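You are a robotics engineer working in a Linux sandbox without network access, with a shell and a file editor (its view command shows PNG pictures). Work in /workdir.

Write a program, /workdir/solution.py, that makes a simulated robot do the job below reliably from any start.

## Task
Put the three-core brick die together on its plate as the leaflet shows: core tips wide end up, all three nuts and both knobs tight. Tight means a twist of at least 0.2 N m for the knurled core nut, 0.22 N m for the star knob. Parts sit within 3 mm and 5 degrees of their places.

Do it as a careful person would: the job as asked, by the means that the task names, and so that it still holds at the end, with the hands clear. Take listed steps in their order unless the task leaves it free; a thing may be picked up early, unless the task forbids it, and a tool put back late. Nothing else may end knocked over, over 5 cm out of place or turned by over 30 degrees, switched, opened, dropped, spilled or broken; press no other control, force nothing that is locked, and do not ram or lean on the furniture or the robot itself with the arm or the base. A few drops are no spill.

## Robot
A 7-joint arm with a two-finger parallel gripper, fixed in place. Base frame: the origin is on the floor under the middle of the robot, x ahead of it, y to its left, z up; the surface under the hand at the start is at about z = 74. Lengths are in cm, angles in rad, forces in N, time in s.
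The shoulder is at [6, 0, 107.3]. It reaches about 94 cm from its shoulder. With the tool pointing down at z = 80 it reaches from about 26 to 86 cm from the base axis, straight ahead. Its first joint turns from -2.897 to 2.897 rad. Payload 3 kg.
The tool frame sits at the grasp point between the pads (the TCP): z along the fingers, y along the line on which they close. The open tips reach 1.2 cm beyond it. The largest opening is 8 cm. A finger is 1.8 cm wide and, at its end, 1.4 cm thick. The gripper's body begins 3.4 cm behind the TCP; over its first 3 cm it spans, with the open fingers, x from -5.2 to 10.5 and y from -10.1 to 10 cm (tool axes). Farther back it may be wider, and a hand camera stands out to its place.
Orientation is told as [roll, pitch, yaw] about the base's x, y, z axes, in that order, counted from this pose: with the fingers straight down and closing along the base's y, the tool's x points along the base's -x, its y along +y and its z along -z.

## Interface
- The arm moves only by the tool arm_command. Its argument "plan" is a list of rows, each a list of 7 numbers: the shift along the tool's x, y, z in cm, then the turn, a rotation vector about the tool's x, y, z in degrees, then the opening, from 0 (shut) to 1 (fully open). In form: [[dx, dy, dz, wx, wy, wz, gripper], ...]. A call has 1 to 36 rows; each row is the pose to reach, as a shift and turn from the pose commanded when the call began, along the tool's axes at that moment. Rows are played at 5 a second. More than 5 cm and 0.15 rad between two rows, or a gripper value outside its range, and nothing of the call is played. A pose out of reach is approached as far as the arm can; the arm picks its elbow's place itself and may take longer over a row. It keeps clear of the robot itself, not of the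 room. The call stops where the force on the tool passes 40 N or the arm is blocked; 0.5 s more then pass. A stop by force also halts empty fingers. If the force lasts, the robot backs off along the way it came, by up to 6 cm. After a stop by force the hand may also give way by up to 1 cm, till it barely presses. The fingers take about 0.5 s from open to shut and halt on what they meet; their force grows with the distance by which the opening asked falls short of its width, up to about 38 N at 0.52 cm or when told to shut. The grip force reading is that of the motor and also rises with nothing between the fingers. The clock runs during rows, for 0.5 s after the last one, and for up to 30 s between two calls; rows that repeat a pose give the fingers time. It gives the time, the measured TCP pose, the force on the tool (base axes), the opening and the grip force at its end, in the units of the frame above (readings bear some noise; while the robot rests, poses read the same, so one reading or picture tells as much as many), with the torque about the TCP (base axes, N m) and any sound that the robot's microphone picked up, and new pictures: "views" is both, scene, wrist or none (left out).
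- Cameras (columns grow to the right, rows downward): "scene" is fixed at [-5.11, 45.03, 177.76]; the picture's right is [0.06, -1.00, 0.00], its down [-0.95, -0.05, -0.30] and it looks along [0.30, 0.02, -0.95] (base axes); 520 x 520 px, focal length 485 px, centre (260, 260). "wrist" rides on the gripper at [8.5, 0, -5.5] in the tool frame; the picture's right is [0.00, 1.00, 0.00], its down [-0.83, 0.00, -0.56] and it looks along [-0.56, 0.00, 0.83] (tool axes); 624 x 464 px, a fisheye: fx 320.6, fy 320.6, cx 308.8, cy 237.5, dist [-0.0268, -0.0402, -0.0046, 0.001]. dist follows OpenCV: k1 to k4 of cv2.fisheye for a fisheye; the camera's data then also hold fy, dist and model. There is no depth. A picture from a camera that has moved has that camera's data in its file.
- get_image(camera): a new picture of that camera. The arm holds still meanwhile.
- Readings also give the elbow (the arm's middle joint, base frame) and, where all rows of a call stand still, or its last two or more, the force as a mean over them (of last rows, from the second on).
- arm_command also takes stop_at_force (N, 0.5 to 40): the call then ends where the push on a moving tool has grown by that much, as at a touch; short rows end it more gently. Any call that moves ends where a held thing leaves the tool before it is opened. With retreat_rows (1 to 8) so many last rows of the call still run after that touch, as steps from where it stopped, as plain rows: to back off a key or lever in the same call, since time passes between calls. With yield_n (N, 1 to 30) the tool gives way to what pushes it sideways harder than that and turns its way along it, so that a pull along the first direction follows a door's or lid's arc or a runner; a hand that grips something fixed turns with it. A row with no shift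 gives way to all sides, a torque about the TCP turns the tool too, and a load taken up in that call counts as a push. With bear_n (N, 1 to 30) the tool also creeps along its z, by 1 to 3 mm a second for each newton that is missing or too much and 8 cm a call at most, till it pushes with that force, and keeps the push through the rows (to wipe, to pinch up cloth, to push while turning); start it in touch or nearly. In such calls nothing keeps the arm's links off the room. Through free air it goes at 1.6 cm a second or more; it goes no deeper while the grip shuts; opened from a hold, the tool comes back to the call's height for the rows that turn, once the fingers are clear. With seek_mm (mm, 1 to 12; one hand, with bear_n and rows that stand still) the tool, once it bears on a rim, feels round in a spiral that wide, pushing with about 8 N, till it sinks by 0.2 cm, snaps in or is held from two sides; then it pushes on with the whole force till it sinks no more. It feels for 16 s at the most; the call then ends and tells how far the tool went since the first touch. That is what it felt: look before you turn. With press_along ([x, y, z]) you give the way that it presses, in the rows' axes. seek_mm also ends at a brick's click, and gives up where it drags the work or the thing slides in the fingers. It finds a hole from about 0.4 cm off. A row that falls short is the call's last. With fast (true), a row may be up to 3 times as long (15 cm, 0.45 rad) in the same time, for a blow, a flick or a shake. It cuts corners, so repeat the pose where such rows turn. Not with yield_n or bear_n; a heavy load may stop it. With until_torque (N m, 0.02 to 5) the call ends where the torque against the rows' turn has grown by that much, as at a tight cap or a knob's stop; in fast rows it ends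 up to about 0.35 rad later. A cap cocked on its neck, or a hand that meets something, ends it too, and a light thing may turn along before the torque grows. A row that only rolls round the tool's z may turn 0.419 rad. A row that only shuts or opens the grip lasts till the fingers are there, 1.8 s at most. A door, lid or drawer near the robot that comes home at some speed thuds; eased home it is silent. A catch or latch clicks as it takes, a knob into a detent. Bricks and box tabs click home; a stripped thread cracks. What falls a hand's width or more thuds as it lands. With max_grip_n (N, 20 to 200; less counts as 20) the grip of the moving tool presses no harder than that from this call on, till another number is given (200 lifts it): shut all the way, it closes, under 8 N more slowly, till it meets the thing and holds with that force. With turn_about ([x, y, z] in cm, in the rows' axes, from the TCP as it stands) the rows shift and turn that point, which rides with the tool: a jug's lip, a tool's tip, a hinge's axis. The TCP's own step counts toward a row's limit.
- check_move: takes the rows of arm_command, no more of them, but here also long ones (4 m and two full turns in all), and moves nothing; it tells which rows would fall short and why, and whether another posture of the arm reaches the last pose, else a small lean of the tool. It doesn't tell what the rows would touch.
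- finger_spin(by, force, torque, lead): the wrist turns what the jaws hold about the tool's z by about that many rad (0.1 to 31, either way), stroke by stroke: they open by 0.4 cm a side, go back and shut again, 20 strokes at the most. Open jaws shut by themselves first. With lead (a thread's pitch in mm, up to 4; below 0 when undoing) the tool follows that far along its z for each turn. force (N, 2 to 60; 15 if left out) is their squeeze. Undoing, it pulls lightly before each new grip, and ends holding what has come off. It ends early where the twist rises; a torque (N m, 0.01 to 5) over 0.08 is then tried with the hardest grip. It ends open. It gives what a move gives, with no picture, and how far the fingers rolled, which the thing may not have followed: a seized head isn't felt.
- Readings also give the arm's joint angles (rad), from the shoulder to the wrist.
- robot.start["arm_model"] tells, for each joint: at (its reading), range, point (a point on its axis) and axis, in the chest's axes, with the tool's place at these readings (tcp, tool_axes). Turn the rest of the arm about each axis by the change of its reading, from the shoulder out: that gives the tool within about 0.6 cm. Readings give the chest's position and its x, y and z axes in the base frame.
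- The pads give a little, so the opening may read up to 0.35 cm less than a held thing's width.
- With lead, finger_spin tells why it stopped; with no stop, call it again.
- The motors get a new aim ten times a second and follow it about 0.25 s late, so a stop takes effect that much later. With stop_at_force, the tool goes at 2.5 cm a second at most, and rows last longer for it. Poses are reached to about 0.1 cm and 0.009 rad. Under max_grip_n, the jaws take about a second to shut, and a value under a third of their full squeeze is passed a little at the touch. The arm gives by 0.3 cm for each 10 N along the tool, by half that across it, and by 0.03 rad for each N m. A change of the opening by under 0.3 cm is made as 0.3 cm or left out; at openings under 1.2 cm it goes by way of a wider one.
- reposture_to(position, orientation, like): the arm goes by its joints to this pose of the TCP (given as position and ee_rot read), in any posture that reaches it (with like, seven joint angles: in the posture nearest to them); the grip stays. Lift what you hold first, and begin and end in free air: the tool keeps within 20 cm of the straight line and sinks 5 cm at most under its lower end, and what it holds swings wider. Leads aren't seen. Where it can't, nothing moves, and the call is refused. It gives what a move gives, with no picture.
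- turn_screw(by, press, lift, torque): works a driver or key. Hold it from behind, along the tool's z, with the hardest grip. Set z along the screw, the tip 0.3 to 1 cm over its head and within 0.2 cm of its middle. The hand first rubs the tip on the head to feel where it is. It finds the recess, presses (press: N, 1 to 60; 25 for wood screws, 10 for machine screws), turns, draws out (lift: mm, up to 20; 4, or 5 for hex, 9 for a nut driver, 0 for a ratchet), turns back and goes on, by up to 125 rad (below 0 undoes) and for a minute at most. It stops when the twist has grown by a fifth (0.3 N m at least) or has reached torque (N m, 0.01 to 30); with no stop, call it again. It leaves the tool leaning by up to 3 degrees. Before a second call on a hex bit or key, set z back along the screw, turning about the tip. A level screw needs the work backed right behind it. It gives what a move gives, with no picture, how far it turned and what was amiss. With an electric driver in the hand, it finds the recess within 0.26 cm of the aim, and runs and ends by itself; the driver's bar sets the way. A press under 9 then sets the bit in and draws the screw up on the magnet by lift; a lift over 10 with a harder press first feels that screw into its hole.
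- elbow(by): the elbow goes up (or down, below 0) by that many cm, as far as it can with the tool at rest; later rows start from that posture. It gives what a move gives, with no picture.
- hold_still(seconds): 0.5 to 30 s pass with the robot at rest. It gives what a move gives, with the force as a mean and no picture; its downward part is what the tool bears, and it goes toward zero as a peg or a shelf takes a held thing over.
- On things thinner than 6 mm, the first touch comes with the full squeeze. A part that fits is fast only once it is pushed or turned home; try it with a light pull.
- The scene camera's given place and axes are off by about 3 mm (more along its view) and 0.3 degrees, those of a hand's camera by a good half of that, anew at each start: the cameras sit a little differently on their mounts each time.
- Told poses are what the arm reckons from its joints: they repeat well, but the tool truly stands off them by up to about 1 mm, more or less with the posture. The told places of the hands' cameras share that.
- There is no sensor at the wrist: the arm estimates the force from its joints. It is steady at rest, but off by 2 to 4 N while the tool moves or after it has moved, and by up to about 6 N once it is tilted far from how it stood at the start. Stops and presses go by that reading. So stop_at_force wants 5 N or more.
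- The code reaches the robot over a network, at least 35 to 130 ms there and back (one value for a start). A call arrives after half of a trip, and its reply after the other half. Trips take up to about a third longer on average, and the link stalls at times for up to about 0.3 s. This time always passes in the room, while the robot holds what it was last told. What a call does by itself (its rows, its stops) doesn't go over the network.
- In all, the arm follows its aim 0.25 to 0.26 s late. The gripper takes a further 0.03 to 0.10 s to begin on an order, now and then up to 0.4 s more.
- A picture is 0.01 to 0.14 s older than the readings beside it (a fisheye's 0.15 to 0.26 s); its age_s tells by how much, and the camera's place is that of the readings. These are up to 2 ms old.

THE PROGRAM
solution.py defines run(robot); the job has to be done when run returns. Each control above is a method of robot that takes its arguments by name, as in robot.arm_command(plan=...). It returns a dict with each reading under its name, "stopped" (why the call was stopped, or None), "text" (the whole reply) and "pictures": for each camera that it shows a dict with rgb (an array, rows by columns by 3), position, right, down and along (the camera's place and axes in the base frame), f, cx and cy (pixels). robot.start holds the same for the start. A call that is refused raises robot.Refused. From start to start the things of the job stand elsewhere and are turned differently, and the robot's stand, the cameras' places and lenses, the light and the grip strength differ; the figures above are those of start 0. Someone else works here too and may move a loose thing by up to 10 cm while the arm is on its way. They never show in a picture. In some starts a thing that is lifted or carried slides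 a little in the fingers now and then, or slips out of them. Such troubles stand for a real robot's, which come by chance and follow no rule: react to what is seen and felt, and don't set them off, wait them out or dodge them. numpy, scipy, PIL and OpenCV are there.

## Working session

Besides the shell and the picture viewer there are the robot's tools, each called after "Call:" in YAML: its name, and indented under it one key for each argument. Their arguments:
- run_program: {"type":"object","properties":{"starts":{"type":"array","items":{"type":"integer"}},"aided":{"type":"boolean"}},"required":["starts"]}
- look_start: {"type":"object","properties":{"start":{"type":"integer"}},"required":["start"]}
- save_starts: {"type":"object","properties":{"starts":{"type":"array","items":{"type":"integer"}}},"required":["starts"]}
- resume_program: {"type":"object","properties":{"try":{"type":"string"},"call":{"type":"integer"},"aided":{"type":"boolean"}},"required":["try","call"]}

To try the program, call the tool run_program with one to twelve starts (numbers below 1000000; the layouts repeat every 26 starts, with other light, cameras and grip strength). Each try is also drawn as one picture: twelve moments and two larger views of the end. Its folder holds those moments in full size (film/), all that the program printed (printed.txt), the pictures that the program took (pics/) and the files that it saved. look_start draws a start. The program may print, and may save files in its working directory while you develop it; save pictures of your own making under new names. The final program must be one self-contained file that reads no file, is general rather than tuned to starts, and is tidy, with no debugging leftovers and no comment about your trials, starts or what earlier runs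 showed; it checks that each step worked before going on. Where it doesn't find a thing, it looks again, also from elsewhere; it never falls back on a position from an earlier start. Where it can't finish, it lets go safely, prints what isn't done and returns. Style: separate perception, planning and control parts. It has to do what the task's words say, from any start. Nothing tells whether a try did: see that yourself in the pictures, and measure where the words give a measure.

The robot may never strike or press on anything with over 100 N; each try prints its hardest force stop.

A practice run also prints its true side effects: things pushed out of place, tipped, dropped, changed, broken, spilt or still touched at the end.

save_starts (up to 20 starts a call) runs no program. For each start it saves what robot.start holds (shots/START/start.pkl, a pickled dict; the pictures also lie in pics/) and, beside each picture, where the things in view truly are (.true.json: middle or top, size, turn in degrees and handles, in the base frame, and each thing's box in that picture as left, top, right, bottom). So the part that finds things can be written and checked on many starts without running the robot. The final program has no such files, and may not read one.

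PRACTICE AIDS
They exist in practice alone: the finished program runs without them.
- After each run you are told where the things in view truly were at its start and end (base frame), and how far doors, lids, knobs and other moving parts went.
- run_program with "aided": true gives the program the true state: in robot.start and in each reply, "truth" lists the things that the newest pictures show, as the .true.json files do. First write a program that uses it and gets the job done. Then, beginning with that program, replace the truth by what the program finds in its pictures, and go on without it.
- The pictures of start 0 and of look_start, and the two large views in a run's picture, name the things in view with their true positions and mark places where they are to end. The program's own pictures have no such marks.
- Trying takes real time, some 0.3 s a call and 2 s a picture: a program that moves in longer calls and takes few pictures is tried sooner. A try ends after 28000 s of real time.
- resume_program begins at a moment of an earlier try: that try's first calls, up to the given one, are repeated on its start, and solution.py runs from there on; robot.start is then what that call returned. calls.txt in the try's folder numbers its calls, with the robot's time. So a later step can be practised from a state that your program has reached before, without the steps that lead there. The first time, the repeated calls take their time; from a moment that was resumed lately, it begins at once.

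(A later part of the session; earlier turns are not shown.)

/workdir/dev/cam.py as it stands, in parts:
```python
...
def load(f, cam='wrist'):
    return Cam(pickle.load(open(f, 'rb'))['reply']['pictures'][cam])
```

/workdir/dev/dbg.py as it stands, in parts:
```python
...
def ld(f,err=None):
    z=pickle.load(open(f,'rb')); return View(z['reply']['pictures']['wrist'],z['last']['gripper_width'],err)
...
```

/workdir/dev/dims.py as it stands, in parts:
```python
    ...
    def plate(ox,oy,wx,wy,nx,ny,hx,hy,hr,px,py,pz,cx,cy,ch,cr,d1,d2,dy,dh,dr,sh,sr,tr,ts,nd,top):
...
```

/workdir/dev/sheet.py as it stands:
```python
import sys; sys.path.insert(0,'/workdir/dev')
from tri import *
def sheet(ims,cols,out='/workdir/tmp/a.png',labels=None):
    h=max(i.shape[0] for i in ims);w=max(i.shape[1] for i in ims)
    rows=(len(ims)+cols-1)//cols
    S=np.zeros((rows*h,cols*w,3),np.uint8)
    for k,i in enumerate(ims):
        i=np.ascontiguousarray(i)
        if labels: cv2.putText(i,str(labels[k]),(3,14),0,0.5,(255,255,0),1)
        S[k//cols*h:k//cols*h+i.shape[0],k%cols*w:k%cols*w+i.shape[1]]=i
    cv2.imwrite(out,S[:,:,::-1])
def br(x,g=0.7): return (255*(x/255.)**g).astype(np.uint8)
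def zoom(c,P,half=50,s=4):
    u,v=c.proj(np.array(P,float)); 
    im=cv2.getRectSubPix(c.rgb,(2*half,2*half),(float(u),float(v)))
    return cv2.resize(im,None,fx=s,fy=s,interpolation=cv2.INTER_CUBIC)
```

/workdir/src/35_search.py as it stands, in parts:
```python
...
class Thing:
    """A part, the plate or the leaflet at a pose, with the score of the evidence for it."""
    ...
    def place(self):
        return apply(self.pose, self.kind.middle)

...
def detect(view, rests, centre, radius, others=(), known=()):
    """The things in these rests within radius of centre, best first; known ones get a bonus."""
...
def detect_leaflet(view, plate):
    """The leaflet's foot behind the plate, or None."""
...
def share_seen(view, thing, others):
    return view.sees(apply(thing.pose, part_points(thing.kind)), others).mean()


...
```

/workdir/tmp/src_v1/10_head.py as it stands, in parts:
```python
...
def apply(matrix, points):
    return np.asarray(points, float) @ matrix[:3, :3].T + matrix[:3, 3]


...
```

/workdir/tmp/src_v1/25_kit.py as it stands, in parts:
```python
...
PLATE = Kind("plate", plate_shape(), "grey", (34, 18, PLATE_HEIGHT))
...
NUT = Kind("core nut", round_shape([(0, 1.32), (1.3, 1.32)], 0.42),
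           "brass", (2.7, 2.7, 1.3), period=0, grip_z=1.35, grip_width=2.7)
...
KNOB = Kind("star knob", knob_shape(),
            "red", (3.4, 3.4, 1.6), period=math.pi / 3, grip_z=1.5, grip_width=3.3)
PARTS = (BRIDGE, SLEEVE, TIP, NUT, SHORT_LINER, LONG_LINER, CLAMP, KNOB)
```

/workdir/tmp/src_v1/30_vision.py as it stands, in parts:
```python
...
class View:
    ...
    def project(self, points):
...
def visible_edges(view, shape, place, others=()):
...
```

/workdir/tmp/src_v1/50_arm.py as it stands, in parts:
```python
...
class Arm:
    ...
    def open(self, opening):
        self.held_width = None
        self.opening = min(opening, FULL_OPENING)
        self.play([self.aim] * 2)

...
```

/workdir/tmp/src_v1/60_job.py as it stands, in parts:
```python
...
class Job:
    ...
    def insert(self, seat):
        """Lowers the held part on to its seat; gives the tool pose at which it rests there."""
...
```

```bash
cd /workdir; cat src/40_bench.py src/45_plan.py
```

```text
# =============================================================================
# Planning: the leaflet's steps and what stands on the bench
# =============================================================================

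THREAD_START = 0.8
TORQUE = 0.4


@dataclass(eq=False)
class Seat:
    """A part's place on the plate.

    On its way down the part passes guides that reach guide above the seat, keeps
    aside by dodge until it is past them, and is let go rest above the seat. A
    threaded part is then screwed home until it takes torque.
    """
    kind: Kind
    pose: np.ndarray
    guide: float
    rest: float = 0.0
    dodge: tuple = (0.0, 0.0, 0.0)
    torque: float = 0.0


def leaflet_steps():
    z = PLATE_HEIGHT - NOTCH_DEPTH
    rod_top, stud_top = z + ROD_TOP, PLATE_HEIGHT + STUD_HEIGHT
    seats = [Seat(BRIDGE, flat_pose(0, 0, z), NOTCH_DEPTH)]
    z += BRIDGE.size[2]
    for kind, rest, torque in ((SLEEVE, 0, 0), (TIP, 0, 0), (NUT, THREAD_START, TORQUE)):
        seats += [Seat(kind, flat_pose(x, 0, z), rod_top - z, rest, torque=torque)
                  for x in (-CORE_PITCH, 0, CORE_PITCH)]
        z += kind.size[2]
    z, sides = PLATE_HEIGHT, (1, -1)
    seats += [Seat(SHORT_LINER, flat_pose(s * LINER_X, t * WALL_Y, z), STUD_HEIGHT, dodge=(0.2 * s, 0, 0))
              for t in sides for s in sides]
    seats += [Seat(LONG_LINER, flat_pose(s * WALL_X, 0, z, math.pi / 2), CORNER_PIN_HEIGHT) for s in sides]
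    z += LONG_LINER.size[2]
    seats += [Seat(CLAMP, flat_pose(0, t * WALL_Y, z), stud_top - z) for t in sides]
    z += CLAMP.size[2]
    seats += [Seat(KNOB, flat_pose(0, t * WALL_Y, z), stud_top - z, THREAD_START, torque=TORQUE) for t in sides]
    return seats


class Bench:
    """The plate with the seats that are filled, the leaflet, and the loose parts last seen."""

    def __init__(self, plate):
        self.plate = plate
        self.leaflet = None
        self.open_seats = leaflet_steps()
        self.filled_seats = []
        self.loose = []
        self.firm_ground = [plate.place[:2]]

    def fill(self, seat):
        self.open_seats.remove(seat)
        self.filled_seats.append(seat)

    def mounted(self, without=None):
        return [(seat.kind.shape, self.plate.pose @ seat.pose)
                for seat in self.filled_seats if seat is not without]

    def assembly(self):
        """The plate and all that is mounted on it, as one shape."""
        shape = Shape()
        shape.add_shape(PLATE.shape, np.eye(4))
        for seat in self.filled_seats:
            shape.add_shape(seat.kind.shape if seat.kind is not KNOB else KNOB.shape, seat.pose)
        return shape

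    def fixtures(self):
        return [thing.model for thing in (self.plate, self.leaflet) if thing] + self.mounted()

    def models(self, without=None):
        return self.fixtures() + [thing.model for thing in self.loose if thing is not without]

    def of_kind(self, kind):
        return [thing for thing in self.loose if thing.kind is kind]

    def nearest(self, kind, place, within):
        near = [thing for thing in self.of_kind(kind) if distance(thing.place, place) < within]
        return min(near, key=lambda thing: distance(thing.place, place), default=None)

    def has_all(self, kinds):
        return all(sum(thing.score > 0.55 for thing in self.of_kind(kind))
                   >= sum(seat.kind is kind for seat in self.open_seats) for kind in kinds)

    def tallest_loose(self):
        """The height that a part may have which has been moved without being seen."""
        return max([seat.kind.size[2] for seat in self.open_seats], default=0)

    def on_table(self, points):
        """Whether the points lie among places where things have been seen to stand."""
        hull = cv2.convexHull(np.array(self.firm_ground, np.float32))
        return all(cv2.pointPolygonTest(hull, (float(x), float(y)), True) > -1 for x, y, _ in points)

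    def update(self, view, centre, radius):
        """Replaces what was known about the parts around centre by what the view shows."""
        fixtures = self.fixtures()
        kinds = [kind for kind in PARTS if any(seat.kind is kind for seat in self.open_seats)]
        found = detect(view, kinds, centre, radius, fixtures, self.loose)
        unseen = [old for old in self.loose if distance(old.place, centre) > radius - 1
                  or share_seen(view, old, self.models(without=old)) < 0.6]
        found = [new for new in found if new.score > 0.65 and share_seen(view, new, fixtures) > 0.6
                 or not any(overlap(new, old) for old in unseen)]
        self.loose = found + [old for old in unseen if not any(overlap(new, old) for new in found)]
        self.firm_ground += [thing.place[:2] for thing in found if thing.score > 0.65]


# =============================================================================
# Planning: reach, clearance, grips and routes
# =============================================================================

SHOULDER = np.array([6.0, 0.0, 107.3])
ARM_SPAN, WRIST_LENGTH, WRIST_OFFSET = 71.9, 20.7, 8.8
NEAREST_REACH = 24.0
WRIST_RANGE = (-1.75, 3.3)
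FULL_OPENING = 8.0
HEADROOM = 1.2
LOOK_HEIGHT = 7.0
ROW_STEP, ROW_TURN = 3.0, 0.13


def bearing(place):
    return math.atan2(place[1] - SHOULDER[1], place[0] - SHOULDER[0])


def wrist_turn(tool):
    """The hand's yaw counted from the arm's own direction."""
    middle = sum(WRIST_RANGE) / 2
    return middle + wrap(hand_angles(tool)[0] - bearing(tool[:3, 3]) - middle)


def spare_reach(tool):
    """By how much the arm could still stretch at this pose; negative where it is out of reach."""
    if not WRIST_RANGE[0] < wrist_turn(tool) < WRIST_RANGE[1]:
        return -1.0
    axis = tool[:3, 2]
    inward = SHOULDER - (tool[:3, 3] - WRIST_LENGTH * axis)
    wrist = inward - WRIST_OFFSET * unit(inward - (inward @ axis) * axis)
    return min(ARM_SPAN - np.linalg.norm(wrist), distance(tool[:3, 3], SHOULDER) - NEAREST_REACH + 3)


def within_reach(place, farthest):
    """The nearest place that is neither too close to the arm's foot nor beyond farthest."""
    radius = np.clip(distance(place, SHOULDER), NEAREST_REACH + 4, farthest)
    return np.r_[(SHOULDER + radius * heading(bearing(place)))[:2], place[2]]


class Relief:
    """The height of whatever stands on the table, each thing grown sideways by a margin."""
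    CELL, HALF = 0.2, 110.0

    def __init__(self, models, margin, floor=TABLE_Z):
        side = int(2 * self.HALF / self.CELL)
        self.heights = np.full((side, side), floor, np.float32)
        hulls = [apply(place, hull) for shape, place in models for hull in shape.hulls]
        for hull in sorted(hulls, key=lambda hull: hull[:, 2].max()):
            cv2.fillConvexPoly(self.heights, cv2.convexHull(self.cells(hull)), max(floor, hull[:, 2].max()))
        disc = cv2.getStructuringElement(cv2.MORPH_ELLIPSE, (2 * round(margin / self.CELL) + 1,) * 2)
        self.heights = cv2.dilate(self.heights, disc)

    def cells(self, points):
        cells = np.round((points[:, :2] + self.HALF) / self.CELL)
        return cells.clip(0, len(self.heights) - 1).astype(np.int32)

    def clearance(self, points):
        columns, rows = self.cells(points).T
        return float((points[:, 2] - self.heights[rows, columns]).min())


def block_surface(low, high, step):
    axes = [np.linspace(a, b, 2 + int((b - a) / step)) for a, b in zip(low, high)]
    points = np.array(np.meshgrid(*axes)).reshape(3, -1).T
    return points[((points == low) | (points == high)).any(axis=1)]


HAND_BODY = np.vstack([block_surface(low, high, step) for low, high, step in (
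    ((-1.9, -10.1, -5.4), (1.9, 10.1, -3.4), 0.7), ((-3.0, -10.4, -11), (3.0, 10.4, -5.4), 1.5),
    ((-5.3, -1.9, -9), (0, 1.9, -4.5), 0.7), ((0, -2, -9), (7.5, 2, -5.3), 0.7),
    ((7.5, -2, -9), (10.6, 2, -4.7), 0.7), ((-6, -6, -26), (6, 6, -11), 3.0))])


def hand_points(opening):
    return np.vstack([HAND_BODY] + [block_surface(*block, 0.5) for block in finger_blocks(opening)])


def part_points(kind):
    length, width, height = kind.size
    return block_surface((-length / 2, -width / 2, 0), (length / 2, width / 2, height), 0.8)


@dataclass
class Grip:
    """A way to take a part; only a direct one, upright and at its middle, serves to mount it."""
    thing: Thing
    tool: np.ndarray
    opening: float
    direct: bool
    cost: float


@dataclass
class Push:
    """A way to slide a part over the table with the finger tips, from tool to end."""
    thing: Thing
    tool: np.ndarray
    end: np.ndarray
    opening: float


def grip_poses(thing):
    """Tool poses that would grip the part, how awkward each is, and whether it is direct."""
    kind, yaw = thing.kind, yaw_of(thing.pose)
    leans, rolls, slides = (0, 0.15, -0.15, 0.3, -0.3, 0.45, 0.6), (0,), (0,)
    if kind.round:
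        yaws = bearing(thing.place) + np.arange(-6, 13) * math.pi / 12
    elif kind is BRIDGE:
        yaws = (yaw - math.pi / 2, yaw + math.pi / 2)
    else:
        yaws = (yaw, yaw + math.pi)
        slides = (0, 2.5, -2.5, 4.5, -4.5)
        rolls = (0, 0.2, -0.2, 0.35, -0.35, 0.45, -0.45) if kind.size[2] > 2.5 else (0,)
    for yaw, lean, roll, slide in product(yaws, leans, rolls, slides):
        tool = hand_pose(apply(thing.pose, (slide, 0, kind.grip_z)), yaw, lean, roll)
        direct = not lean and not roll and abs(slide) <= (0 if kind is CLAMP else 2.5)
        yield tool, 4 * abs(lean) + 8 * abs(roll) + 0.5 * abs(slide) + 3 * (not direct), direct


def plan_grips(bench, thing, hand_yaw, without=None):
    """The grips on a part that the arm can reach and that touch nothing else, best first."""
    others = bench.models(without=without or thing)
    snug, roomy = (Relief(others, margin, floor=0) for margin in (0.25, 0.9))
    grips = []
    for gap in (2.2, 1.0):
        opening = thing.kind.grip_width + gap
        hand = hand_points(opening)
        for tool, cost, direct in grip_poses(thing):
            spare = spare_reach(tool)
            if spare < 0.3:
                continue
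            points = apply(tool, hand)
            lift = max(0.0, TABLE_Z + 0.2 - points[:, 2].min())
            points[:, 2] += lift
            if lift > 0.45 or snug.clearance(points) < 0.3:
                continue
            look_eye = apply(raised(tool, LOOK_HEIGHT), CAMERA_MOUNT[:3, 3])
            cost += 1.0 * (roomy.clearance(points) < 0.6) + 0.5 * (gap < 2)
            cost += max(0, 1.5 - spare) + 0.15 * abs(wrist_turn(tool))
            cost += 0.4 * abs(wrap(hand_angles(tool)[0] - hand_yaw))
            cost += 1.5 * (snug.clearance(np.linspace(apply(thing.pose, (0, 0, 0.5)), look_eye, 40)) < 0)
            grips.append(Grip(thing, raised(tool, lift), opening, direct, cost))
    return sorted(grips, key=lambda grip: grip.cost)


def plan_push(bench, thing, direct):
    """The shortest push that brings a cramped part to where it can be gripped, directly if so asked."""
    kind, relief = thing.kind, Relief(bench.models(without=thing), 0.25, floor=0)
    part = apply(thing.pose, part_points(kind))
    sides = 12 if kind.round else 4
    for length, side, back, lean in product((3, 6, 10), range(sides), (0, math.pi), (0, 0.2, -0.2)):
        yaw = yaw_of(thing.pose) + 2 * math.pi * side / sides
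        broadside = not kind.round and side % 2
        opening = 6.0 if broadside else 0.4 * kind.size[1] * kind.round
        behind = kind.size[1 if broadside else 0] / 2 + 1.4
        start = hand_pose(thing.place - behind * heading(yaw) + (0, 0, 1.5 + abs(lean)), yaw + back, lean)
        shifts = np.linspace(0, length + 0.5, 2 * length)[:, None] * heading(yaw)
        end, spot = shifted(start, shifts[-1]), shifted(thing.pose, length * heading(yaw))
        if min(spare_reach(start), spare_reach(end)) < 0.3 or not bench.on_table([spot[:3, 3]]):
            continue
        hand = apply(start, hand_points(opening))
        if all(relief.clearance(hand + shift) > 0.3 for shift in shifts) \
                and all(relief.clearance(part + shift) > -0.1 for shift in shifts[1:]):
            grips = plan_grips(bench, Thing(kind, spot), 0, without=thing)
            if any(grip.direct or not direct for grip in grips):
                return Push(thing, start, end, opening)
    return None


def plan_handling(bench, things, hand_yaw, failed):
    """The best grip on any of these parts, or a push where that serves better; None if there is neither."""
    def cost(grip):
        failures = sum(np.abs(grip.tool - tool).max() < 0.4 for tool in failed)
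        return grip.cost + 2 * failures + 0.02 * distance(grip.thing.place, SHOULDER) - grip.thing.score

    def push(direct):
        return next(filter(None, (plan_push(bench, thing, direct) for thing in things)), None)

    grip = min((grip for thing in things for grip in plan_grips(bench, thing, hand_yaw)), key=cost, default=None)
    if grip is None:
        return push(True) or push(False)
    if not grip.direct and grip.thing.kind is CLAMP:
        return push(True) or grip
    return grip


def settle_in_jaws(kind, in_hand):
    """How a part lies once the jaws have shut on it: square to the pads and midway between them."""
    if kind.round or kind is BRIDGE:
        axis = in_hand[:3, 2]
        wanted = unit(axis * (1, 0, 1))
    else:
        axis = in_hand[:3, 1]
        wanted = unit(axis * (0, 1, 0))
    normal = np.cross(axis, wanted)
    settled = pose(rotation=turn(unit(normal) * math.asin(np.linalg.norm(normal)))) @ in_hand
    settled[1, 3] = 0.0
    return settled


def plan_mounting(bench, seat, in_hand, hand_yaw):
    """The seat's pose on the plate, turned so that the hand holds the part there with ease."""
    spins = np.arange(24) * math.pi / 12 if seat.kind.round else (0, math.pi)
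    away = yaw_of(bench.plate.pose) + math.pi / 2

    def cost(place):
        tool = bench.plate.pose @ place @ inverse(in_hand)
        yaw = hand_angles(tool)[0]
        return 10 * (spare_reach(tool) < 0) + abs(wrap(yaw - away)) + 0.3 * abs(wrap(yaw - hand_yaw))

    return min((seat.pose @ flat_pose(0, 0, 0, spin) for spin in spins), key=cost)


def way_in(seat, plate, place, in_hand):
    """Tool poses from above a seat's guides down to where the part is let go."""
    above = np.add(seat.dodge, (0, 0, seat.guide + 0.4))
    offsets = [above, (0, 0, seat.rest - (0.25 if seat.torque else 0.1))]
    if any(seat.dodge):
        offsets[1:1] = [np.add(seat.dodge, (0, 0, POST_HEIGHT - 0.3)), (0, 0, DOWEL_HEIGHT + 0.3)]
    return [plate @ shifted(place, offset) @ inverse(in_hand) for offset in offsets]


def plan_free_spot(bench, kind, in_hand, tool):
    """The nearest free place on the table where a held part can be put and then gripped directly."""
    held = tool @ in_hand
    relief = Relief(bench.models(), 1.4)
    hand, part = hand_points(kind.grip_width + 1.5), part_points(kind)
    ends = [(s * kind.size[0] / 2, 0, 0) for s in (-1, 1)]
    steps = np.arange(-70, 71, 2.0)
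    for dx, dy in sorted(product(steps, steps), key=lambda step: math.hypot(*step)):
        place = held[:3, 3] + (dx, dy, 0)
        swing = wrap(bearing(place) - bearing(held[:3, 3]))
        yaw = hand_angles(tool)[0] + swing + yaw_of(TOOL_DOWN_POSE @ in_hand)
        spot = flat_pose(place[0], place[1], TABLE_Z, yaw)
        put = spot @ inverse(in_hand)
        if not (NEAREST_REACH + 8 < distance(place, SHOULDER) < 77 and spare_reach(put) > 1):
            continue
        if relief.clearance(apply(spot, part)) < -0.01 or relief.clearance(apply(put, hand)) < -0.3:
            continue
        if bench.on_table(apply(spot, ends)):
            if any(grip.direct for grip in plan_grips(bench, Thing(kind, spot), 0)):
                return spot
    return None


def plan_route(start, start_turn, goal, body, relief):
    """Tool poses that go up, across as low as the relief allows for the body's points, and down."""
    first, last = hand_angles(start), hand_angles(goal)
    first[0] = bearing(start[:3, 3]) + start_turn
    last[0] = bearing(goal[:3, 3]) + wrist_turn(goal)
    span, swing = np.linalg.norm(goal[:3, 3] - start[:3, 3]), np.linalg.norm(last - first)
    count = math.ceil(1.4 * max(span / ROW_STEP, swing / ROW_TURN, 0.5))
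    shares = (1 - np.cos(np.linspace(0, math.pi, count + 1))) / 2
    poses = []
    for share in shares:
        place = start[:3, 3] + share * (goal[:3, 3] - start[:3, 3])
        place = within_reach(place, math.inf) if 0 < share < 1 else place
        poses.append(hand_pose(place, *(first + share * (last - first))))
    level = np.array([p[2, 3] for p in poses])
    needed = level + [HEADROOM - relief.clearance(apply(p, body)) for p in poses]
    needed = (needed - (span + 10 * swing) * np.abs(shares[:, None] - shares)).max(axis=1)
    needed = np.minimum(np.maximum.accumulate(needed), np.maximum.accumulate(needed[::-1])[::-1])
    poses = [raised(p, lift) for p, lift in zip(poses, (needed - level).clip(0))]
    return [poses[0], *poses, poses[-1], goal]
```

```bash
cd /workdir; cat src/50_arm.py src/60_job.py; cat dev/devtail.py dev/dbg.py dev/lg.sh dev/x7.py dev/t_surv.py
```

```text
# =============================================================================
# Control: the arm
# =============================================================================

AIM_SLACK = np.array([0.06, 0.06, 0.06, 0.005, 0.005, 0.005])
ROWS_PER_CALL = 36
THREAD_PITCH_MM = 1.25


class Setback(Exception):
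    """A step went wrong in a way that a fresh look and another try may mend."""


class Slipped(Setback):
    """The part is no longer between the fingers."""


class Stuck(Exception):
    """The job cannot go on."""


class Arm:
    """Moves the tool to poses in the base frame, and notices when a held part is lost."""

    def __init__(self, robot):
        self.robot = robot
        self.opening = FULL_OPENING
        self.held_width = None
        self.mount_error = np.zeros(6)
        self.read(robot.start)

    def read(self, reply, aim=None):
        """Takes in a reply; the commanded pose is taken to be aim, as far as the reading allows."""
        rotation = Rotation.from_euler("xyz", reply["ee_rot"]).as_matrix()
        self.tool = pose(reply["position"], rotation @ TOOL_DOWN)
        self.width = reply["gripper_width"]
        self.last_joint = reply["joint angles"][-1]
        self.aim = self.tool
        if aim is not None and not reply["stopped"]:
            gap = to_twist(inverse(self.tool) @ aim)
            self.aim = self.tool @ from_twist(gap.clip(-AIM_SLACK, AIM_SLACK))
        self.reply = reply  #dev
        if reply["stopped"]: note('      stopped:', reply["stopped"][11:75], reply['position'], reply['ft_force'], self.width)  #dev
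        if self.held_width and self.width < 0.5 * self.held_width:
            self.held_width = None
            raise Slipped("the part slipped out of the fingers")
        return reply

    @property
    def yaw(self):
        return hand_angles(self.tool)[0]

    @property
    def wrist_turn(self):
        return wrap(wrist_turn(self.tool) + self.last_joint) - self.last_joint

    def play(self, poses, **options):
        twists = [to_twist(inverse(self.aim) @ p) for p in poses]
        share = self.opening / FULL_OPENING
        plan = [[*t[:3].tolist(), *np.degrees(t[3:]).tolist(), float(share)] for t in twists]
        return self.read(self.robot.arm_command(plan=plan, **options), poses[-1])

    def move(self, poses, step=ROW_STEP * 1.5, **options):
        """Goes through the poses in straight lines; tells whether nothing stopped the arm."""
        rows, last = [], self.aim
        for goal in poses:
            twist = to_twist(inverse(last) @ goal)
            size = max(np.linalg.norm(twist[:3]) / step, np.linalg.norm(twist[3:]) / 0.145)
            count = max(1, math.ceil(size))
            rows += [last @ from_twist(twist * (k + 1) / count) for k in range(count)]
            last = goal
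        while rows:
            turns = [np.linalg.norm(to_twist(inverse(self.aim) @ row)[3:]) for row in rows[:ROWS_PER_CALL]]
            count = next((k for k, angle in enumerate(turns) if angle > 2.9), len(turns))
            if self.play(rows[:count], **options)["stopped"]:
                self.play([self.aim] * 2)
                return False
            rows = rows[count:]
        return True

    def miss(self, goal):
        """How far the tool is from a pose, a turn counting by its sweep at 10 cm."""
        gap = to_twist(inverse(self.tool) @ goal)
        return max(np.linalg.norm(gap[:3]), 10 * np.linalg.norm(gap[3:]))

    def rise(self, height):
        return self.move([raised(self.aim, min(height, 1.0)), raised(self.aim, height)], step=2.0)

    def open(self, opening):
        self.held_width = None
        self.opening = min(opening, FULL_OPENING)
        self.play([self.aim] * 2)

    def shut(self):
        self.opening = 0.0
        self.play([self.aim] * 3)
        self.held_width = self.width

    def feel_in(self, width_mm):
        """Presses the held part on and feels round until it sinks."""
        self.play([self.aim] * 3, bear_n=12, seek_mm=width_mm)
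        self.aim = self.tool

    def spin(self, angle, torque):
        """Screws what is between the jaws; gives the twist that it came to, or 0 if it ran free."""
        self.held_width = None
        lead = math.copysign(THREAD_PITCH_MM, angle)
        reply = self.read(self.robot.finger_spin(by=angle, force=20, torque=torque, lead=lead))
        self.opening = min(self.width, FULL_OPENING)
        note('      spin', reply['time'], reply['fingers rolled'], reply['strokes'], reply['position'], reply['ee_rot'], reply['stopped'])  #dev
        reason = reply["stopped"] or ""
        felt = re.search(r"([\d.]+) N m", reason)
        return float(felt.group(1)) if felt else torque if "rose to the torque" in reason else 0.0

    def look(self):
        reply = self.play([self.aim] * 2, views="wrist")
        view = View(reply["pictures"]["wrist"], self.width, self.mount_error)
        keep(view, self)  #dev
        return view


# =============================================================================
# Control: the job
# =============================================================================

SURVEY_Z = 105.0
SURVEY_SPOTS = ((-26, -9), (26, -9), (0, -9), (30, 8), (-30, 8), (0, 8), (46, -6), (-46, -6))
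TRIES = 8


class Job:
    """Finds the parts and mounts them one by one, checking each before the next."""

    def __init__(self, robot):
        self.robot = robot
        self.arm = Arm(robot)
        self.bench = None
        self.held = None
        self.in_hand = None

    # Getting about and looking round

    def travel(self, goal):
        """Takes the hand, and what it holds, to a pose over whatever stands in the way."""
        arm, bench = self.arm, self.bench
        body = hand_points(max(arm.opening, arm.width))
        if self.held:
            body = np.vstack([body, apply(self.in_hand, part_points(self.held))])
        if bench:
            relief = Relief(bench.models(), 1.5, TABLE_Z + bench.tallest_loose() - 0.6)
        else:
            relief = Relief([], 0, SURVEY_Z - 3)
        if not arm.move(plan_route(arm.aim, arm.wrist_turn, goal, body, relief)):
            raise Setback("the arm was stopped on its way")
        if arm.miss(goal) > 0.3 and not (arm.move([goal]) and arm.miss(goal) < 0.4):
            raise Setback("the arm fell short")

    def look_from(self, place, yaw, lean=0.0):
        self.travel(hand_pose(within_reach(place, 72), yaw, lean))
        return self.arm.look()

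    def find_plate(self):
        """Looks for the plate around the middle of the scene camera's picture."""
        scene = View(self.robot.start["pictures"]["scene"])
        middle = scene.on_level(scene.centre, TABLE_Z)
        guesses = [thing.place for thing in detect(scene, [PLATE], middle, 35)] + [middle]
        guesses += [SHOULDER + 55 * heading(bearing(middle) + side) for side in (0.5, -0.5, 1, -1)]
        for guess in guesses:
            away = bearing(guess)
            view = self.look_from(np.r_[(guess - 6 * heading(away))[:2], SURVEY_Z], away, 0.25)
            for plate in detect(view, [PLATE], guess, 25):
                note('plate', plate.score, plate.place)  #dev
                behind = plate.pose[:3, 1] @ heading(bearing(plate.place)) > 0
                yaw = yaw_of(plate.pose) + (0 if behind else math.pi)
                return Thing(PLATE, flat_pose(*plate.place[:2], TABLE_Z, yaw))
        raise Stuck("the plate was not found")

    def survey(self):
        """Finds the plate and the leaflet, calibrates the wrist camera, and finds the parts."""
        arm, plate = self.arm, self.find_plate()
        away = yaw_of(plate.pose) + math.pi / 2
        leaflet = detect_leaflet(self.look_from(apply(plate.pose, (0, 3, SURVEY_Z - TABLE_Z)), away, 0.2), plate)
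        self.bench = bench = Bench(plate)
        bench.leaflet = leaflet or Thing(LEAFLET, plate.pose @ flat_pose(0, 18, 0))
        yaws = away + np.array([-1.3, -0.4, 0.6, 1.6])
        views = [self.look_from(plate.place + 3 * heading(yaw) + (0, 0, 17), yaw) for yaw in yaws]
        arm.mount_error, plate.pose = calibrate_mount(views, PLATE.shape, plate.pose)
        note('leaflet', tw(inverse(plate.pose) @ bench.leaflet.pose), 'mount', arm.mount_error, 'plate', to_twist(plate.pose))  #dev
        self.search(PARTS)

    def search(self, kinds):
        """Looks over the table from one spot after another until all parts of these kinds are known."""
        bench = self.bench
        for x, y in SURVEY_SPOTS:
            above = apply(bench.plate.pose, (x, y, 26))
            view = self.look_from(above, yaw_of(bench.plate.pose) + math.pi / 2, 0.2)
            bench.update(view, apply(bench.plate.pose, (x, y + 5, 0)), 27)
            note('  survey', x, y, [len(bench.of_kind(k)) for k in PARTS])  #dev
            if bench.has_all(kinds):
                return

    def fit_plate(self, view, near):
        """The plate as this view shows it, true to the place near; follows it if it was moved."""
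        bench = self.bench
        hiding = [(self.held.shape, view.tool @ self.in_hand)] if self.held else []
        freedom = np.array([0.15, 0.15, 0.08, 0.002, 0.002, 0.004])
        fit = fit_pose([view], bench.assembly(), bench.plate.pose, freedom, hiding, (5, 3, 2, 2), bench.plate.pose @ near)
        note('      plate %.2f' % fit.support, fit.count, tw(inverse(bench.plate.pose @ near) @ fit.pose @ near))  #dev
        return fit.pose

    # Taking a part and putting it down

    def approach(self, kind, failed):
        """Goes to look at a loose part from close by; gives the grip or push for it, and the view."""
        arm, bench = self.arm, self.bench
        for _ in range(TRIES):
            plan = plan_handling(bench, bench.of_kind(kind), arm.yaw, failed)
            if plan is None:
                self.search([kind])
                plan = plan_handling(bench, bench.of_kind(kind), arm.yaw, failed)
            if plan is None:
                raise Setback(f"no {kind.name} was found that can be gripped")
            note('  ', type(plan).__name__, plan.thing.place, 'r %.0f' % distance(plan.thing.place, SHOULDER), 'turn %.2f' % wrist_turn(plan.tool), hand_angles(plan.tool)[1:], 'open', plan.opening, 'cost %.1f' % getattr(plan, 'cost', 0))  #dev
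            arm.opening = plan.opening
            self.travel(raised(plan.tool, LOOK_HEIGHT))
            view = arm.look()
            bench.update(view, plan.thing.place, 13)
            thing = bench.nearest(kind, plan.thing.place, 1.5)
            note('      seen', thing and (round(thing.score, 2), thing.place - plan.thing.place))  #dev
            plan = plan_handling(bench, [thing], arm.yaw, failed) if thing else None
            if plan and arm.miss(raised(plan.tool, LOOK_HEIGHT)) < 5:
                return plan, view
        raise Setback(f"the {kind.name} was not where it had been seen")

    def lower_fingers(self, plan):
        arm = self.arm
        arm.opening = plan.opening
        arm.move([raised(plan.tool, 5)] * 2, step=1.5)
        if not arm.move([plan.tool], step=0.5, stop_at_force=12) or arm.miss(plan.tool) > 0.5:
            raise Setback(f"the fingers did not get down to the {plan.thing.kind.name}")

    def slide(self, push):
        self.lower_fingers(push)
        self.arm.move([push.end], step=0.5, stop_at_force=20)
        way = unit(push.end[:3, 3] - push.tool[:3, 3])
        push.thing.pose = shifted(push.thing.pose, self.arm.tool[:3, 3] - push.tool[:3, 3] - 0.5 * way)
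        self.arm.move([shifted(self.arm.aim, -0.4 * way)])
        self.arm.rise(LOOK_HEIGHT)

    def take(self, grip, view):
        arm, bench, thing = self.arm, self.bench, grip.thing
        kind = thing.kind
        self.lower_fingers(grip)
        close = arm.look()
        freedom = np.array([0.3, 0.3, 0.1, 0, 0, 0.03 * bool(kind.period)])
        others = bench.models(without=thing)
        fit = fit_pose([view, close], kind.shape, thing.pose, freedom, others, (4, 3, 2, 2))
        still = fit_pose([close], kind.shape, fit.pose, freedom / 10, others, (2,))
        note('      at part %.2f %.2f' % (fit.support, still.support), tw(inverse(close.tool) @ fit.pose @ TOOL_DOWN_POSE))  #dev
        if still.support < 0.3:
            raise Setback(f"the {kind.name} is not between the fingers")
        arm.shut()
        note('      width', arm.width)  #dev
        if not -0.45 < arm.width - kind.grip_width < 0.3:
            arm.open(grip.opening)
            raise Setback(f"the fingers did not shut on the {kind.name}")
        bench.loose.remove(thing)
        self.held, self.in_hand = kind, settle_in_jaws(kind, inverse(close.tool) @ fit.pose)

    def let_go(self):
        self.arm.open(self.held.grip_width + 1.2)
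        self.held = None

    def look_at_held(self):
        view = self.arm.look()
        self.in_hand = inverse(view.tool) @ fit_in_hand(view, self.held, self.in_hand).pose
        return view

    def put_aside(self):
        """Sets the held part down on a free place within easy reach."""
        arm, bench, kind = self.arm, self.bench, self.held
        spot = plan_free_spot(bench, kind, self.in_hand, arm.tool)
        if spot is None:
            raise Stuck(f"there is no free place for the {kind.name}")
        note('   aside', spot[:3, 3])  #dev
        self.travel(raised(spot, 2.5) @ inverse(self.in_hand))
        self.look_at_held()
        arm.move([raised(spot, height) @ inverse(self.in_hand) for height in (2.0, -0.1)], step=0.4, stop_at_force=12)
        self.let_go()
        bench.loose.append(Thing(kind, spot, 1.0))
        arm.rise(LOOK_HEIGHT)

    def fetch(self, kind, failed):
        """Gets a part of this kind into a direct grip, by way of a better place if need be."""
        for _ in range(4):
            plan, view = self.approach(kind, failed)
            if isinstance(plan, Push):
                self.slide(plan)
                continue
            failed.append(plan.tool)
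            self.take(plan, view)
            failed.pop()
            if plan.direct:
                return
            self.put_aside()
        raise Setback(f"the {kind.name} could not be gripped upright")

    # Mounting

    def insert(self, seat):
        """Lowers the held part on to its seat; gives the tool pose at which it rests there."""
        arm, bench = self.arm, self.bench
        place = plan_mounting(bench, seat, self.in_hand, arm.yaw)
        self.travel(raised(way_in(seat, bench.plate.pose, place, self.in_hand)[0], HEADROOM - 0.4))
        for attempt in range(3):
            before = self.in_hand
            view = self.look_at_held()
            plate = self.fit_plate(view, seat.pose)
            spin = yaw_of(inverse(before) @ self.in_hand) if seat.kind.round else 0
            place = place @ flat_pose(0, 0, 0, spin)
            poses = way_in(seat, plate, place, self.in_hand)

            def gap():
                return (inverse(plate @ place) @ arm.tool @ self.in_hand)[2, 3] - seat.rest

            arm.move([poses[0]] * 2, step=0.5)
            arm.move(poses[1:], step=0.3, stop_at_force=14)
            note('      down %.2f' % gap(), arm.reply['ft_force'], tw(inverse(poses[-1] @ self.in_hand) @ arm.tool @ self.in_hand))  #dev
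            for _ in range(3):
                before = gap()
                if before < 0.16:
                    break
                arm.feel_in(4)
                note('      felt %.2f' % gap(), arm.reply['ft_force'], tw(inverse(poses[-1] @ self.in_hand) @ arm.tool @ self.in_hand))  #dev
                if gap() > before - 0.1:
                    break
            if gap() < 0.16:
                return
            arm.move([raised(arm.aim, seat.guide + HEADROOM - seat.rest - gap())], step=0.5)
        raise Setback(f"the {seat.kind.name} did not go on to its seat")

    def tighten(self, seat):
        self.held = None
        for _ in range(5):
            if self.arm.spin(31, seat.torque) > 0.25:
                return
        raise Stuck(f"the {seat.kind.name} did not become tight")

    def sits(self, seat, view):
        """Whether the view shows the part down on its seat."""
        bench, kind = self.bench, seat.kind
        plate = self.fit_plate(view, seat.pose)
        others = [(PLATE.shape, plate)] + bench.mounted(without=seat)
        freedom = np.array([0.04, 0.04, 0.3, 0.005, 0.005, 0.2 if kind is KNOB else 0.003])
        spins = (0, -0.35, 0.35) if kind is KNOB else (0,)
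        fits = [fit_pose([view], kind.shape, plate @ seat.pose @ flat_pose(0, 0, 0, spin), freedom, others)
                for spin in spins]
        fit = max(fits, key=lambda fit: fit.support)
        off = to_twist(inverse(plate @ seat.pose) @ fit.pose)
        note('      sits %.2f' % fit.support, fit.count, tw(from_twist(off)))  #dev
        return fit.support > 0.4 and np.abs(off[:3]).max() < 0.2

    def mount(self, seat):
        arm, bench, failed = self.arm, self.bench, []
        for _ in range(TRIES):
            try:
                if not self.held:
                    self.fetch(seat.kind, failed)
                self.insert(seat)
                if seat.torque:
                    self.tighten(seat)
                else:
                    self.let_go()
                bench.fill(seat)
                arm.rise(LOOK_HEIGHT)
                if not self.sits(seat, arm.look()):
                    note('   DOUBT')  #dev
                return
            except Setback as setback:
                print(f"{seat.kind.name}: {setback}")
                if isinstance(setback, Slipped):
                    kind, self.held = self.held, None
                    place = arm.tool[:3, 3]
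                    note('   slipped at', arm.reply['time'], place, 'plate frame', apply(inverse(bench.plate.pose), place))  #dev
                    arm.open(FULL_OPENING)
                    arm.rise(12)
                    bench.update(arm.look(), place, 18)
                else:
                    arm.rise(LOOK_HEIGHT)
        raise Stuck(f"the {seat.kind.name} could not be mounted")

    def work(self):
        self.survey()
        dev_skip(self)  #dev
        for seat in list(self.bench.open_seats):
            note(seat.kind.name, seat.pose[:2, 3], 't', self.arm.reply['time'])  #dev
            self.mount(seat)


def run(robot):
    job = Job(robot)
    try:
        job.work()
    except Stuck as trouble:
        print(f"Not done: {trouble}.")
    job.arm.rise(10)


import pickle
np.set_printoptions(precision=2, suppress=True, linewidth=200)
_LOG, _N = [], [0]
def note(*a):
    line = ' '.join(str(x) for x in a)
    with open('log.txt', 'a') as f: f.write(line + '\n')
    if 'DOUBT' in line or 'slipped at' in line: print(line)
def tw(m):
    return '[' + ' '.join('%.0f' % v for v in to_twist(m) * [100, 100, 100, 1000, 1000, 1000]) + ']'
def keep(view, arm):
    _N[0] += 1
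    pic = dict(arm.reply['pictures']['wrist']); pic['rgb'] = cv2.imencode('.png', pic['rgb'])[1].tobytes()
    pickle.dump({'pic': pic, 'width': arm.width, 'err': arm.mount_error, 'truth': arm.reply.get('truth')}, open('v%03d.pkl' % _N[0], 'wb'))
    note('      (v%03d)' % _N[0])
def dev_skip(job):
    pass
import sys,glob,pickle,json,os
sys.path.insert(0,'/workdir/dev')
from sheet import sheet, br
_src=''.join(open(f).read() for f in sorted(glob.glob('/workdir/src/[0-9]*.py')))
exec(compile(_src,'sol','exec'),globals())
np.set_printoptions(precision=3,suppress=True,linewidth=170)
def ld(f,err=None):
    z=pickle.load(open(f,'rb')); return View(z['reply']['pictures']['wrist'],z['last']['gripper_width'],err)
def overlay(view,matches,s=2,box=None,g=0.7):
    im=cv2.resize(br(view.rgb,g),None,fx=s,fy=s,interpolation=cv2.INTER_CUBIC)
    for e in matches:
        if e.view is not view: continue
        for k,p in enumerate(e.pixels):
            ok=e.offsets is None or (abs(e.offsets[k])<1 and e.strength[k]>0.5)
            q=np.round(((p+.5)*s-.5)*16).astype(int)
            cv2.circle(im,tuple(int(v) for v in q),16,(0,255,0) if ok else (255,0,255),-1,cv2.LINE_AA,4)
    if box is not None:
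        x0,y0,x1,y1=[int(max(0,v)*s) for v in box]; im=im[y0:y1,x0:x1]
    return im
def crop(view,matches,P,half=60,s=3,g=0.7):
    u,v=view.project(np.array(P,float)); u=min(max(u,half),view.rgb.shape[1]-half); v=min(max(v,half),view.rgb.shape[0]-half)
    return overlay(view,matches,s,(int(u)-half,int(v)-half,int(u)+half,int(v)+half),g)
def note(*a): print(*a)
def tw(m): return '[' + ' '.join('%.0f' % v for v in to_twist(m) * [100, 100, 100, 1000, 1000, 1000]) + ']'
def lv(d,n):
    z=pickle.load(open(f'/workdir/runs/{d}/v{n:03d}.pkl','rb')); p=z['pic']; p['rgb']=cv2.imdecode(np.frombuffer(p['rgb'],np.uint8),1)
    v=View(p,z['width'],z['err']); v.truth=z['truth']; return v
#!/bin/bash
# compact one-line-per-part log
python - "$@" <<'P'
import sys,re
for d in sys.argv[1:]:
    print('==',d); out=''
    for l in open(f'/workdir/runs/{d}/log.txt'):
        l=l.rstrip(); s=l.strip()
        if l[0]!=' ' and ' t ' in l and not l.startswith('SETBACK'):
            print(out); out=l.split('[')[0].replace('core ','').replace(' liner','L').strip()+' t'+l.split(' t ')[-1].split('.')[0]+':'
        elif s.startswith('in hand'):
            m=re.findall(r'(\w+) ([\d.]+) \[(.*?)\]',s)
            if float(m[1][1])>float(m[0][1])+.1: out+=f' SLID({m[0][1]}>{m[1][1]} {m[1][2]})'
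        elif s.startswith('down'): out+=' d'+s.split()[1]
        elif s.startswith('felt'): out+=' f'+s.split()[1]
        elif s.startswith('sits'): out+=' s'+s.split()[1]
        elif s.startswith('spin'): out+=' sp%.0f'%float(s.split()[2])+('T' if 'rose' in s else '('+s[-8:-4]+')' if 'N m' in s else '')
        elif s.startswith('Push'): out+=' PUSH'
        elif s.startswith('aside'): out+=' ASIDE'
        elif s.startswith('seen None'): out+=' MOVED'
        elif s.startswith('SETBACK'): out+=' !'+s[8:70]
        elif '40 N' in s or 'passed its' in s: out+=' F40'
        elif s.startswith('slipped'): out+=' SLIP'
        elif s.startswith('survey'): out+=' S'
        elif s.startswith('X'): out+=' {'+s[2:]+'}'
    print(out)
P

def x_mount(self, seat):
    arm, bench, failed = self.arm, self.bench, []
    for _ in range(4):
        try:
            if not self.held:
                self.fetch(seat.kind, failed)
            self.insert(seat)
            if seat.torque and SPIN:
                self.tighten(seat)
            else:
                self.let_go()
            arm.rise(LOOK_HEIGHT)
            if not self.sits(seat, arm.look()):
                note('   doubt')
            bench.fill(seat)
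            return
        except Setback as setback:
            note('SETBACK', seat.kind.name, setback)
            if isinstance(setback, Slipped):
                kind, self.held = self.held, None
                place = arm.tool[:3, 3].copy()
                note('   slipped at', kind.name, arm.reply['time'], place, 'plate frame', apply(inverse(bench.plate.pose), place))
                arm.open(FULL_OPENING)
                arm.rise(10)
                v = arm.look()
                bench.update(v, place, 18)
                for a in (-0.9, 0.9):
                    self.look_from(np.r_[place[:2], 90] + 2 * heading(bearing(place) + a), bearing(place) + a)
            elif 'was found' in str(setback) or 'not where' in str(setback):
                break
            else:
                arm.rise(LOOK_HEIGHT)
    print('skipped', seat.kind.name)
    if self.held or seat.kind is BRIDGE: raise Stuck('x')
    if seat.kind in (SLEEVE, TIP, NUT):
        for other in [s for s in bench.open_seats if s.kind.round and distance(s.pose[:3, 3], seat.pose[:3, 3]) < 1]: bench.open_seats.remove(other)
    else: bench.open_seats.remove(seat)
def x_work(self):
    self.survey()
    while self.bench.open_seats:
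        seat = self.bench.open_seats[0]
        note(seat.kind.name, seat.pose[:2, 3], 't', self.arm.reply['time'])
        self.mount(seat)
Job.mount, Job.work = x_mount, x_work
TRIES = 3
SPIN = True
import sys,time; sys.path.insert(0,'/workdir/dev')
from dbg import *
NM={'knurled core nut':'core nut'}
ims=[]
for i in [int(a) for a in sys.argv[1:]] or [1, 2, 3, 4, 8, 9, 11, 15, 18, 19, 20, 21]:
    d=f'runs/007_start{i}'; P=pickle.load(open(d+'/plate.pkl','rb'))
    tr=json.load(open(f'shots/{i}/pics/000_scene.true.json'))['things']
    out=[]; t=time.time(); L=detect_leaflet(ld(f'{d}/001_first.pkl'),Thing(PLATE,P)); print(to_twist(inverse(P)@L.pose)[[0,1,5]],round(L.score,2),end=' ')
    for k,x in enumerate((-26,0,26)):
        v=ld(f'{d}/00{k+2}_survey.pkl')
        th=detect(v,PARTS,apply(P,(x,0,0)),28,[(PLATE.shape,P),L.model])
        im=br(v.rgb).copy()
        for x_ in th:
            x_.ok=any(NM.get(t_['name'],t_['name'])==x_.kind.name and np.linalg.norm(x_.place[:2]-t_['centre'][:2])<1.0 for t_ in tr)
            u=v.project(x_.place).astype(int); cv2.putText(im,x_.kind.name.replace('core ','')[:3]+'%.0f'%(100*x_.score),(int(u[0]),int(u[1])),0,0.4,(0,255,0) if x_.ok else (0,0,255),1)
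        out+=th; ims.append(im)
    best=[max([x.score for x in out if x.kind.name==NM.get(t_['name'],t_['name']) and np.linalg.norm(x.place[:2]-t_['centre'][:2])<1.0],default=0) for t_ in tr]
    print(i,'%.1fs'%(time.time()-t),'weak',[(t_['name'],round(b,2)) for t_,b in zip(tr,best) if b<0.55],'extra',[(x.kind.name[-5:],round(x.score,2)) for x in out if not x.ok and (x.kind not in (NUT,KNOB) or x.score<0.5) and x.score>0.3])
sheet(ims[:6],3)
```

```bash
cd /workdir; sed -i 's/th=detect(v,PARTS,/th=detect(v,[k.upright for k in PARTS],/' dev/t_surv.py; sed -i 's/^sheet(ims\[:6\],3)//' dev/t_surv.py; (python dev/t_surv.py 1 2 3 4 8 9 > tmp/o1.txt 2>&1 &  python dev/t_surv.py 11 15 18 19 20 21 > tmp/o2.txt 2>&1; wait); cat tmp/o1.txt tmp/o2.txt
```

```text
[ 5.093 21.161  0.013] 0.0 1 12.0s weak [] extra [('liner', 0.43), ('liner', 0.55)]
[-3.394 22.01  -0.015] 0.0 2 12.1s weak [('core tip', 0), ('short liner', 0), ('long liner', 0.51)] extra [('p bar', 0.67), ('e tip', 0.71), ('liner', 0.41)]
[-3.395 20.305  0.056] 0.0 3 13.3s weak [] extra [('p bar', 0.54), ('e nut', 0.43)]
[ 1.671 18.593 -0.066] 0.0 4 13.0s weak [('core sleeve', 0)] extra [('liner', 0.61), ('liner', 0.57), ('liner', 0.46)]
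[-3.565 20.699  0.093] 0.0 8 13.0s weak [] extra [('leeve', 0.51), ('liner', 0.45), ('p bar', 0.36)]
[-0.43  18.182  0.003] 0.0 9 13.8s weak [('core sleeve', 0)] extra [('liner', 0.71), ('liner', 0.71), ('p bar', 0.66), ('liner', 0.55)]
[ 5.512 20.711  0.139] 0.0 11 12.2s weak [] extra [('p bar', 0.51)]
[-8.485 22.016 -0.06 ] 0.0 15 12.5s weak [] extra [('p bar', 0.46), ('p bar', 0.43), ('liner', 0.41)]
[ 9.617 20.292  0.166] 0.0 18 12.7s weak [] extra [('liner', 0.49), ('liner', 0.52), ('liner', 0.5), ('liner', 0.39)]
[ 1.271 19.03  -0.065] 0.0 19 11.7s weak [] extra [('p bar', 0.67), ('ridge', 0.55), ('p bar', 0.53)]
[ 4.243 22.845  0.056] 0.0 20 13.2s weak [] extra []
[ 0.003 21.151 -0.031] 0.0 21 13.5s weak [] extra [('liner', 0.79), ('liner', 0.67), ('e nut', 0.49)]
```

```bash
cd /workdir; cat > dev/t_surv2.py <<'E'
import sys,time; sys.path.insert(0,'/workdir/dev')
from dbg import *
NM={'knurled core nut':'core nut'}
ims=[]
for i in [int(a) for a in sys.argv[1:]]:
    d=f'runs/007_start{i}'; P=pickle.load(open(d+'/plate.pkl','rb'))
    tr=json.load(open(f'shots/{i}/pics/000_scene.true.json'))['things']
    L=detect_leaflet(ld(f'{d}/001_first.pkl'),Thing(PLATE,P))
    for k,x in enumerate((-26,0,26)):
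        v=ld(f'{d}/00{k+2}_survey.pkl'); fx=[(PLATE.shape,P),L.model]
        th=detect(v,[k.upright for k in PARTS],apply(P,(x,0,0)),28,fx)
        im=br(v.rgb).copy()
        for x_ in th:
            ok=any(NM.get(t_['name'],t_['name'])==x_.kind.name and np.linalg.norm(x_.place[:2]-t_['centre'][:2])<1.0 for t_ in tr)
            u=v.project(x_.place).astype(int); cv2.putText(im,x_.kind.name.replace('core ','')[:3]+'%.0f'%(100*x_.score),(int(u[0]),int(u[1])),0,0.45,(0,255,0) if ok else (0,0,255),1)
            if not ok and x_.kind not in (NUT,KNOB):
                print(i,k,x_.kind.name,'%.2f'%x_.score,'seen %.2f'%share_seen(v,x_,fx))
                for p in visible_edges(v,*x_.model,fx).pixels: cv2.circle(im,(int(p[0]),int(p[1])),1,(255,0,255),-1)
        ims.append(im)
sheet(ims,3)
E
python dev/t_surv2.py 2 9 21
```

```text
2 0 clamp bar 0.67 seen 1.00
2 2 core tip 0.71 seen 0.96
2 2 long liner 0.41 seen 0.19
9 1 short liner 0.71 seen 1.00
9 2 short liner 0.71 seen 0.23
9 2 clamp bar 0.66 seen 1.00
9 2 short liner 0.55 seen 0.42
21 1 short liner 0.79 seen 0.30
21 2 short liner 0.67 seen 0.31
```

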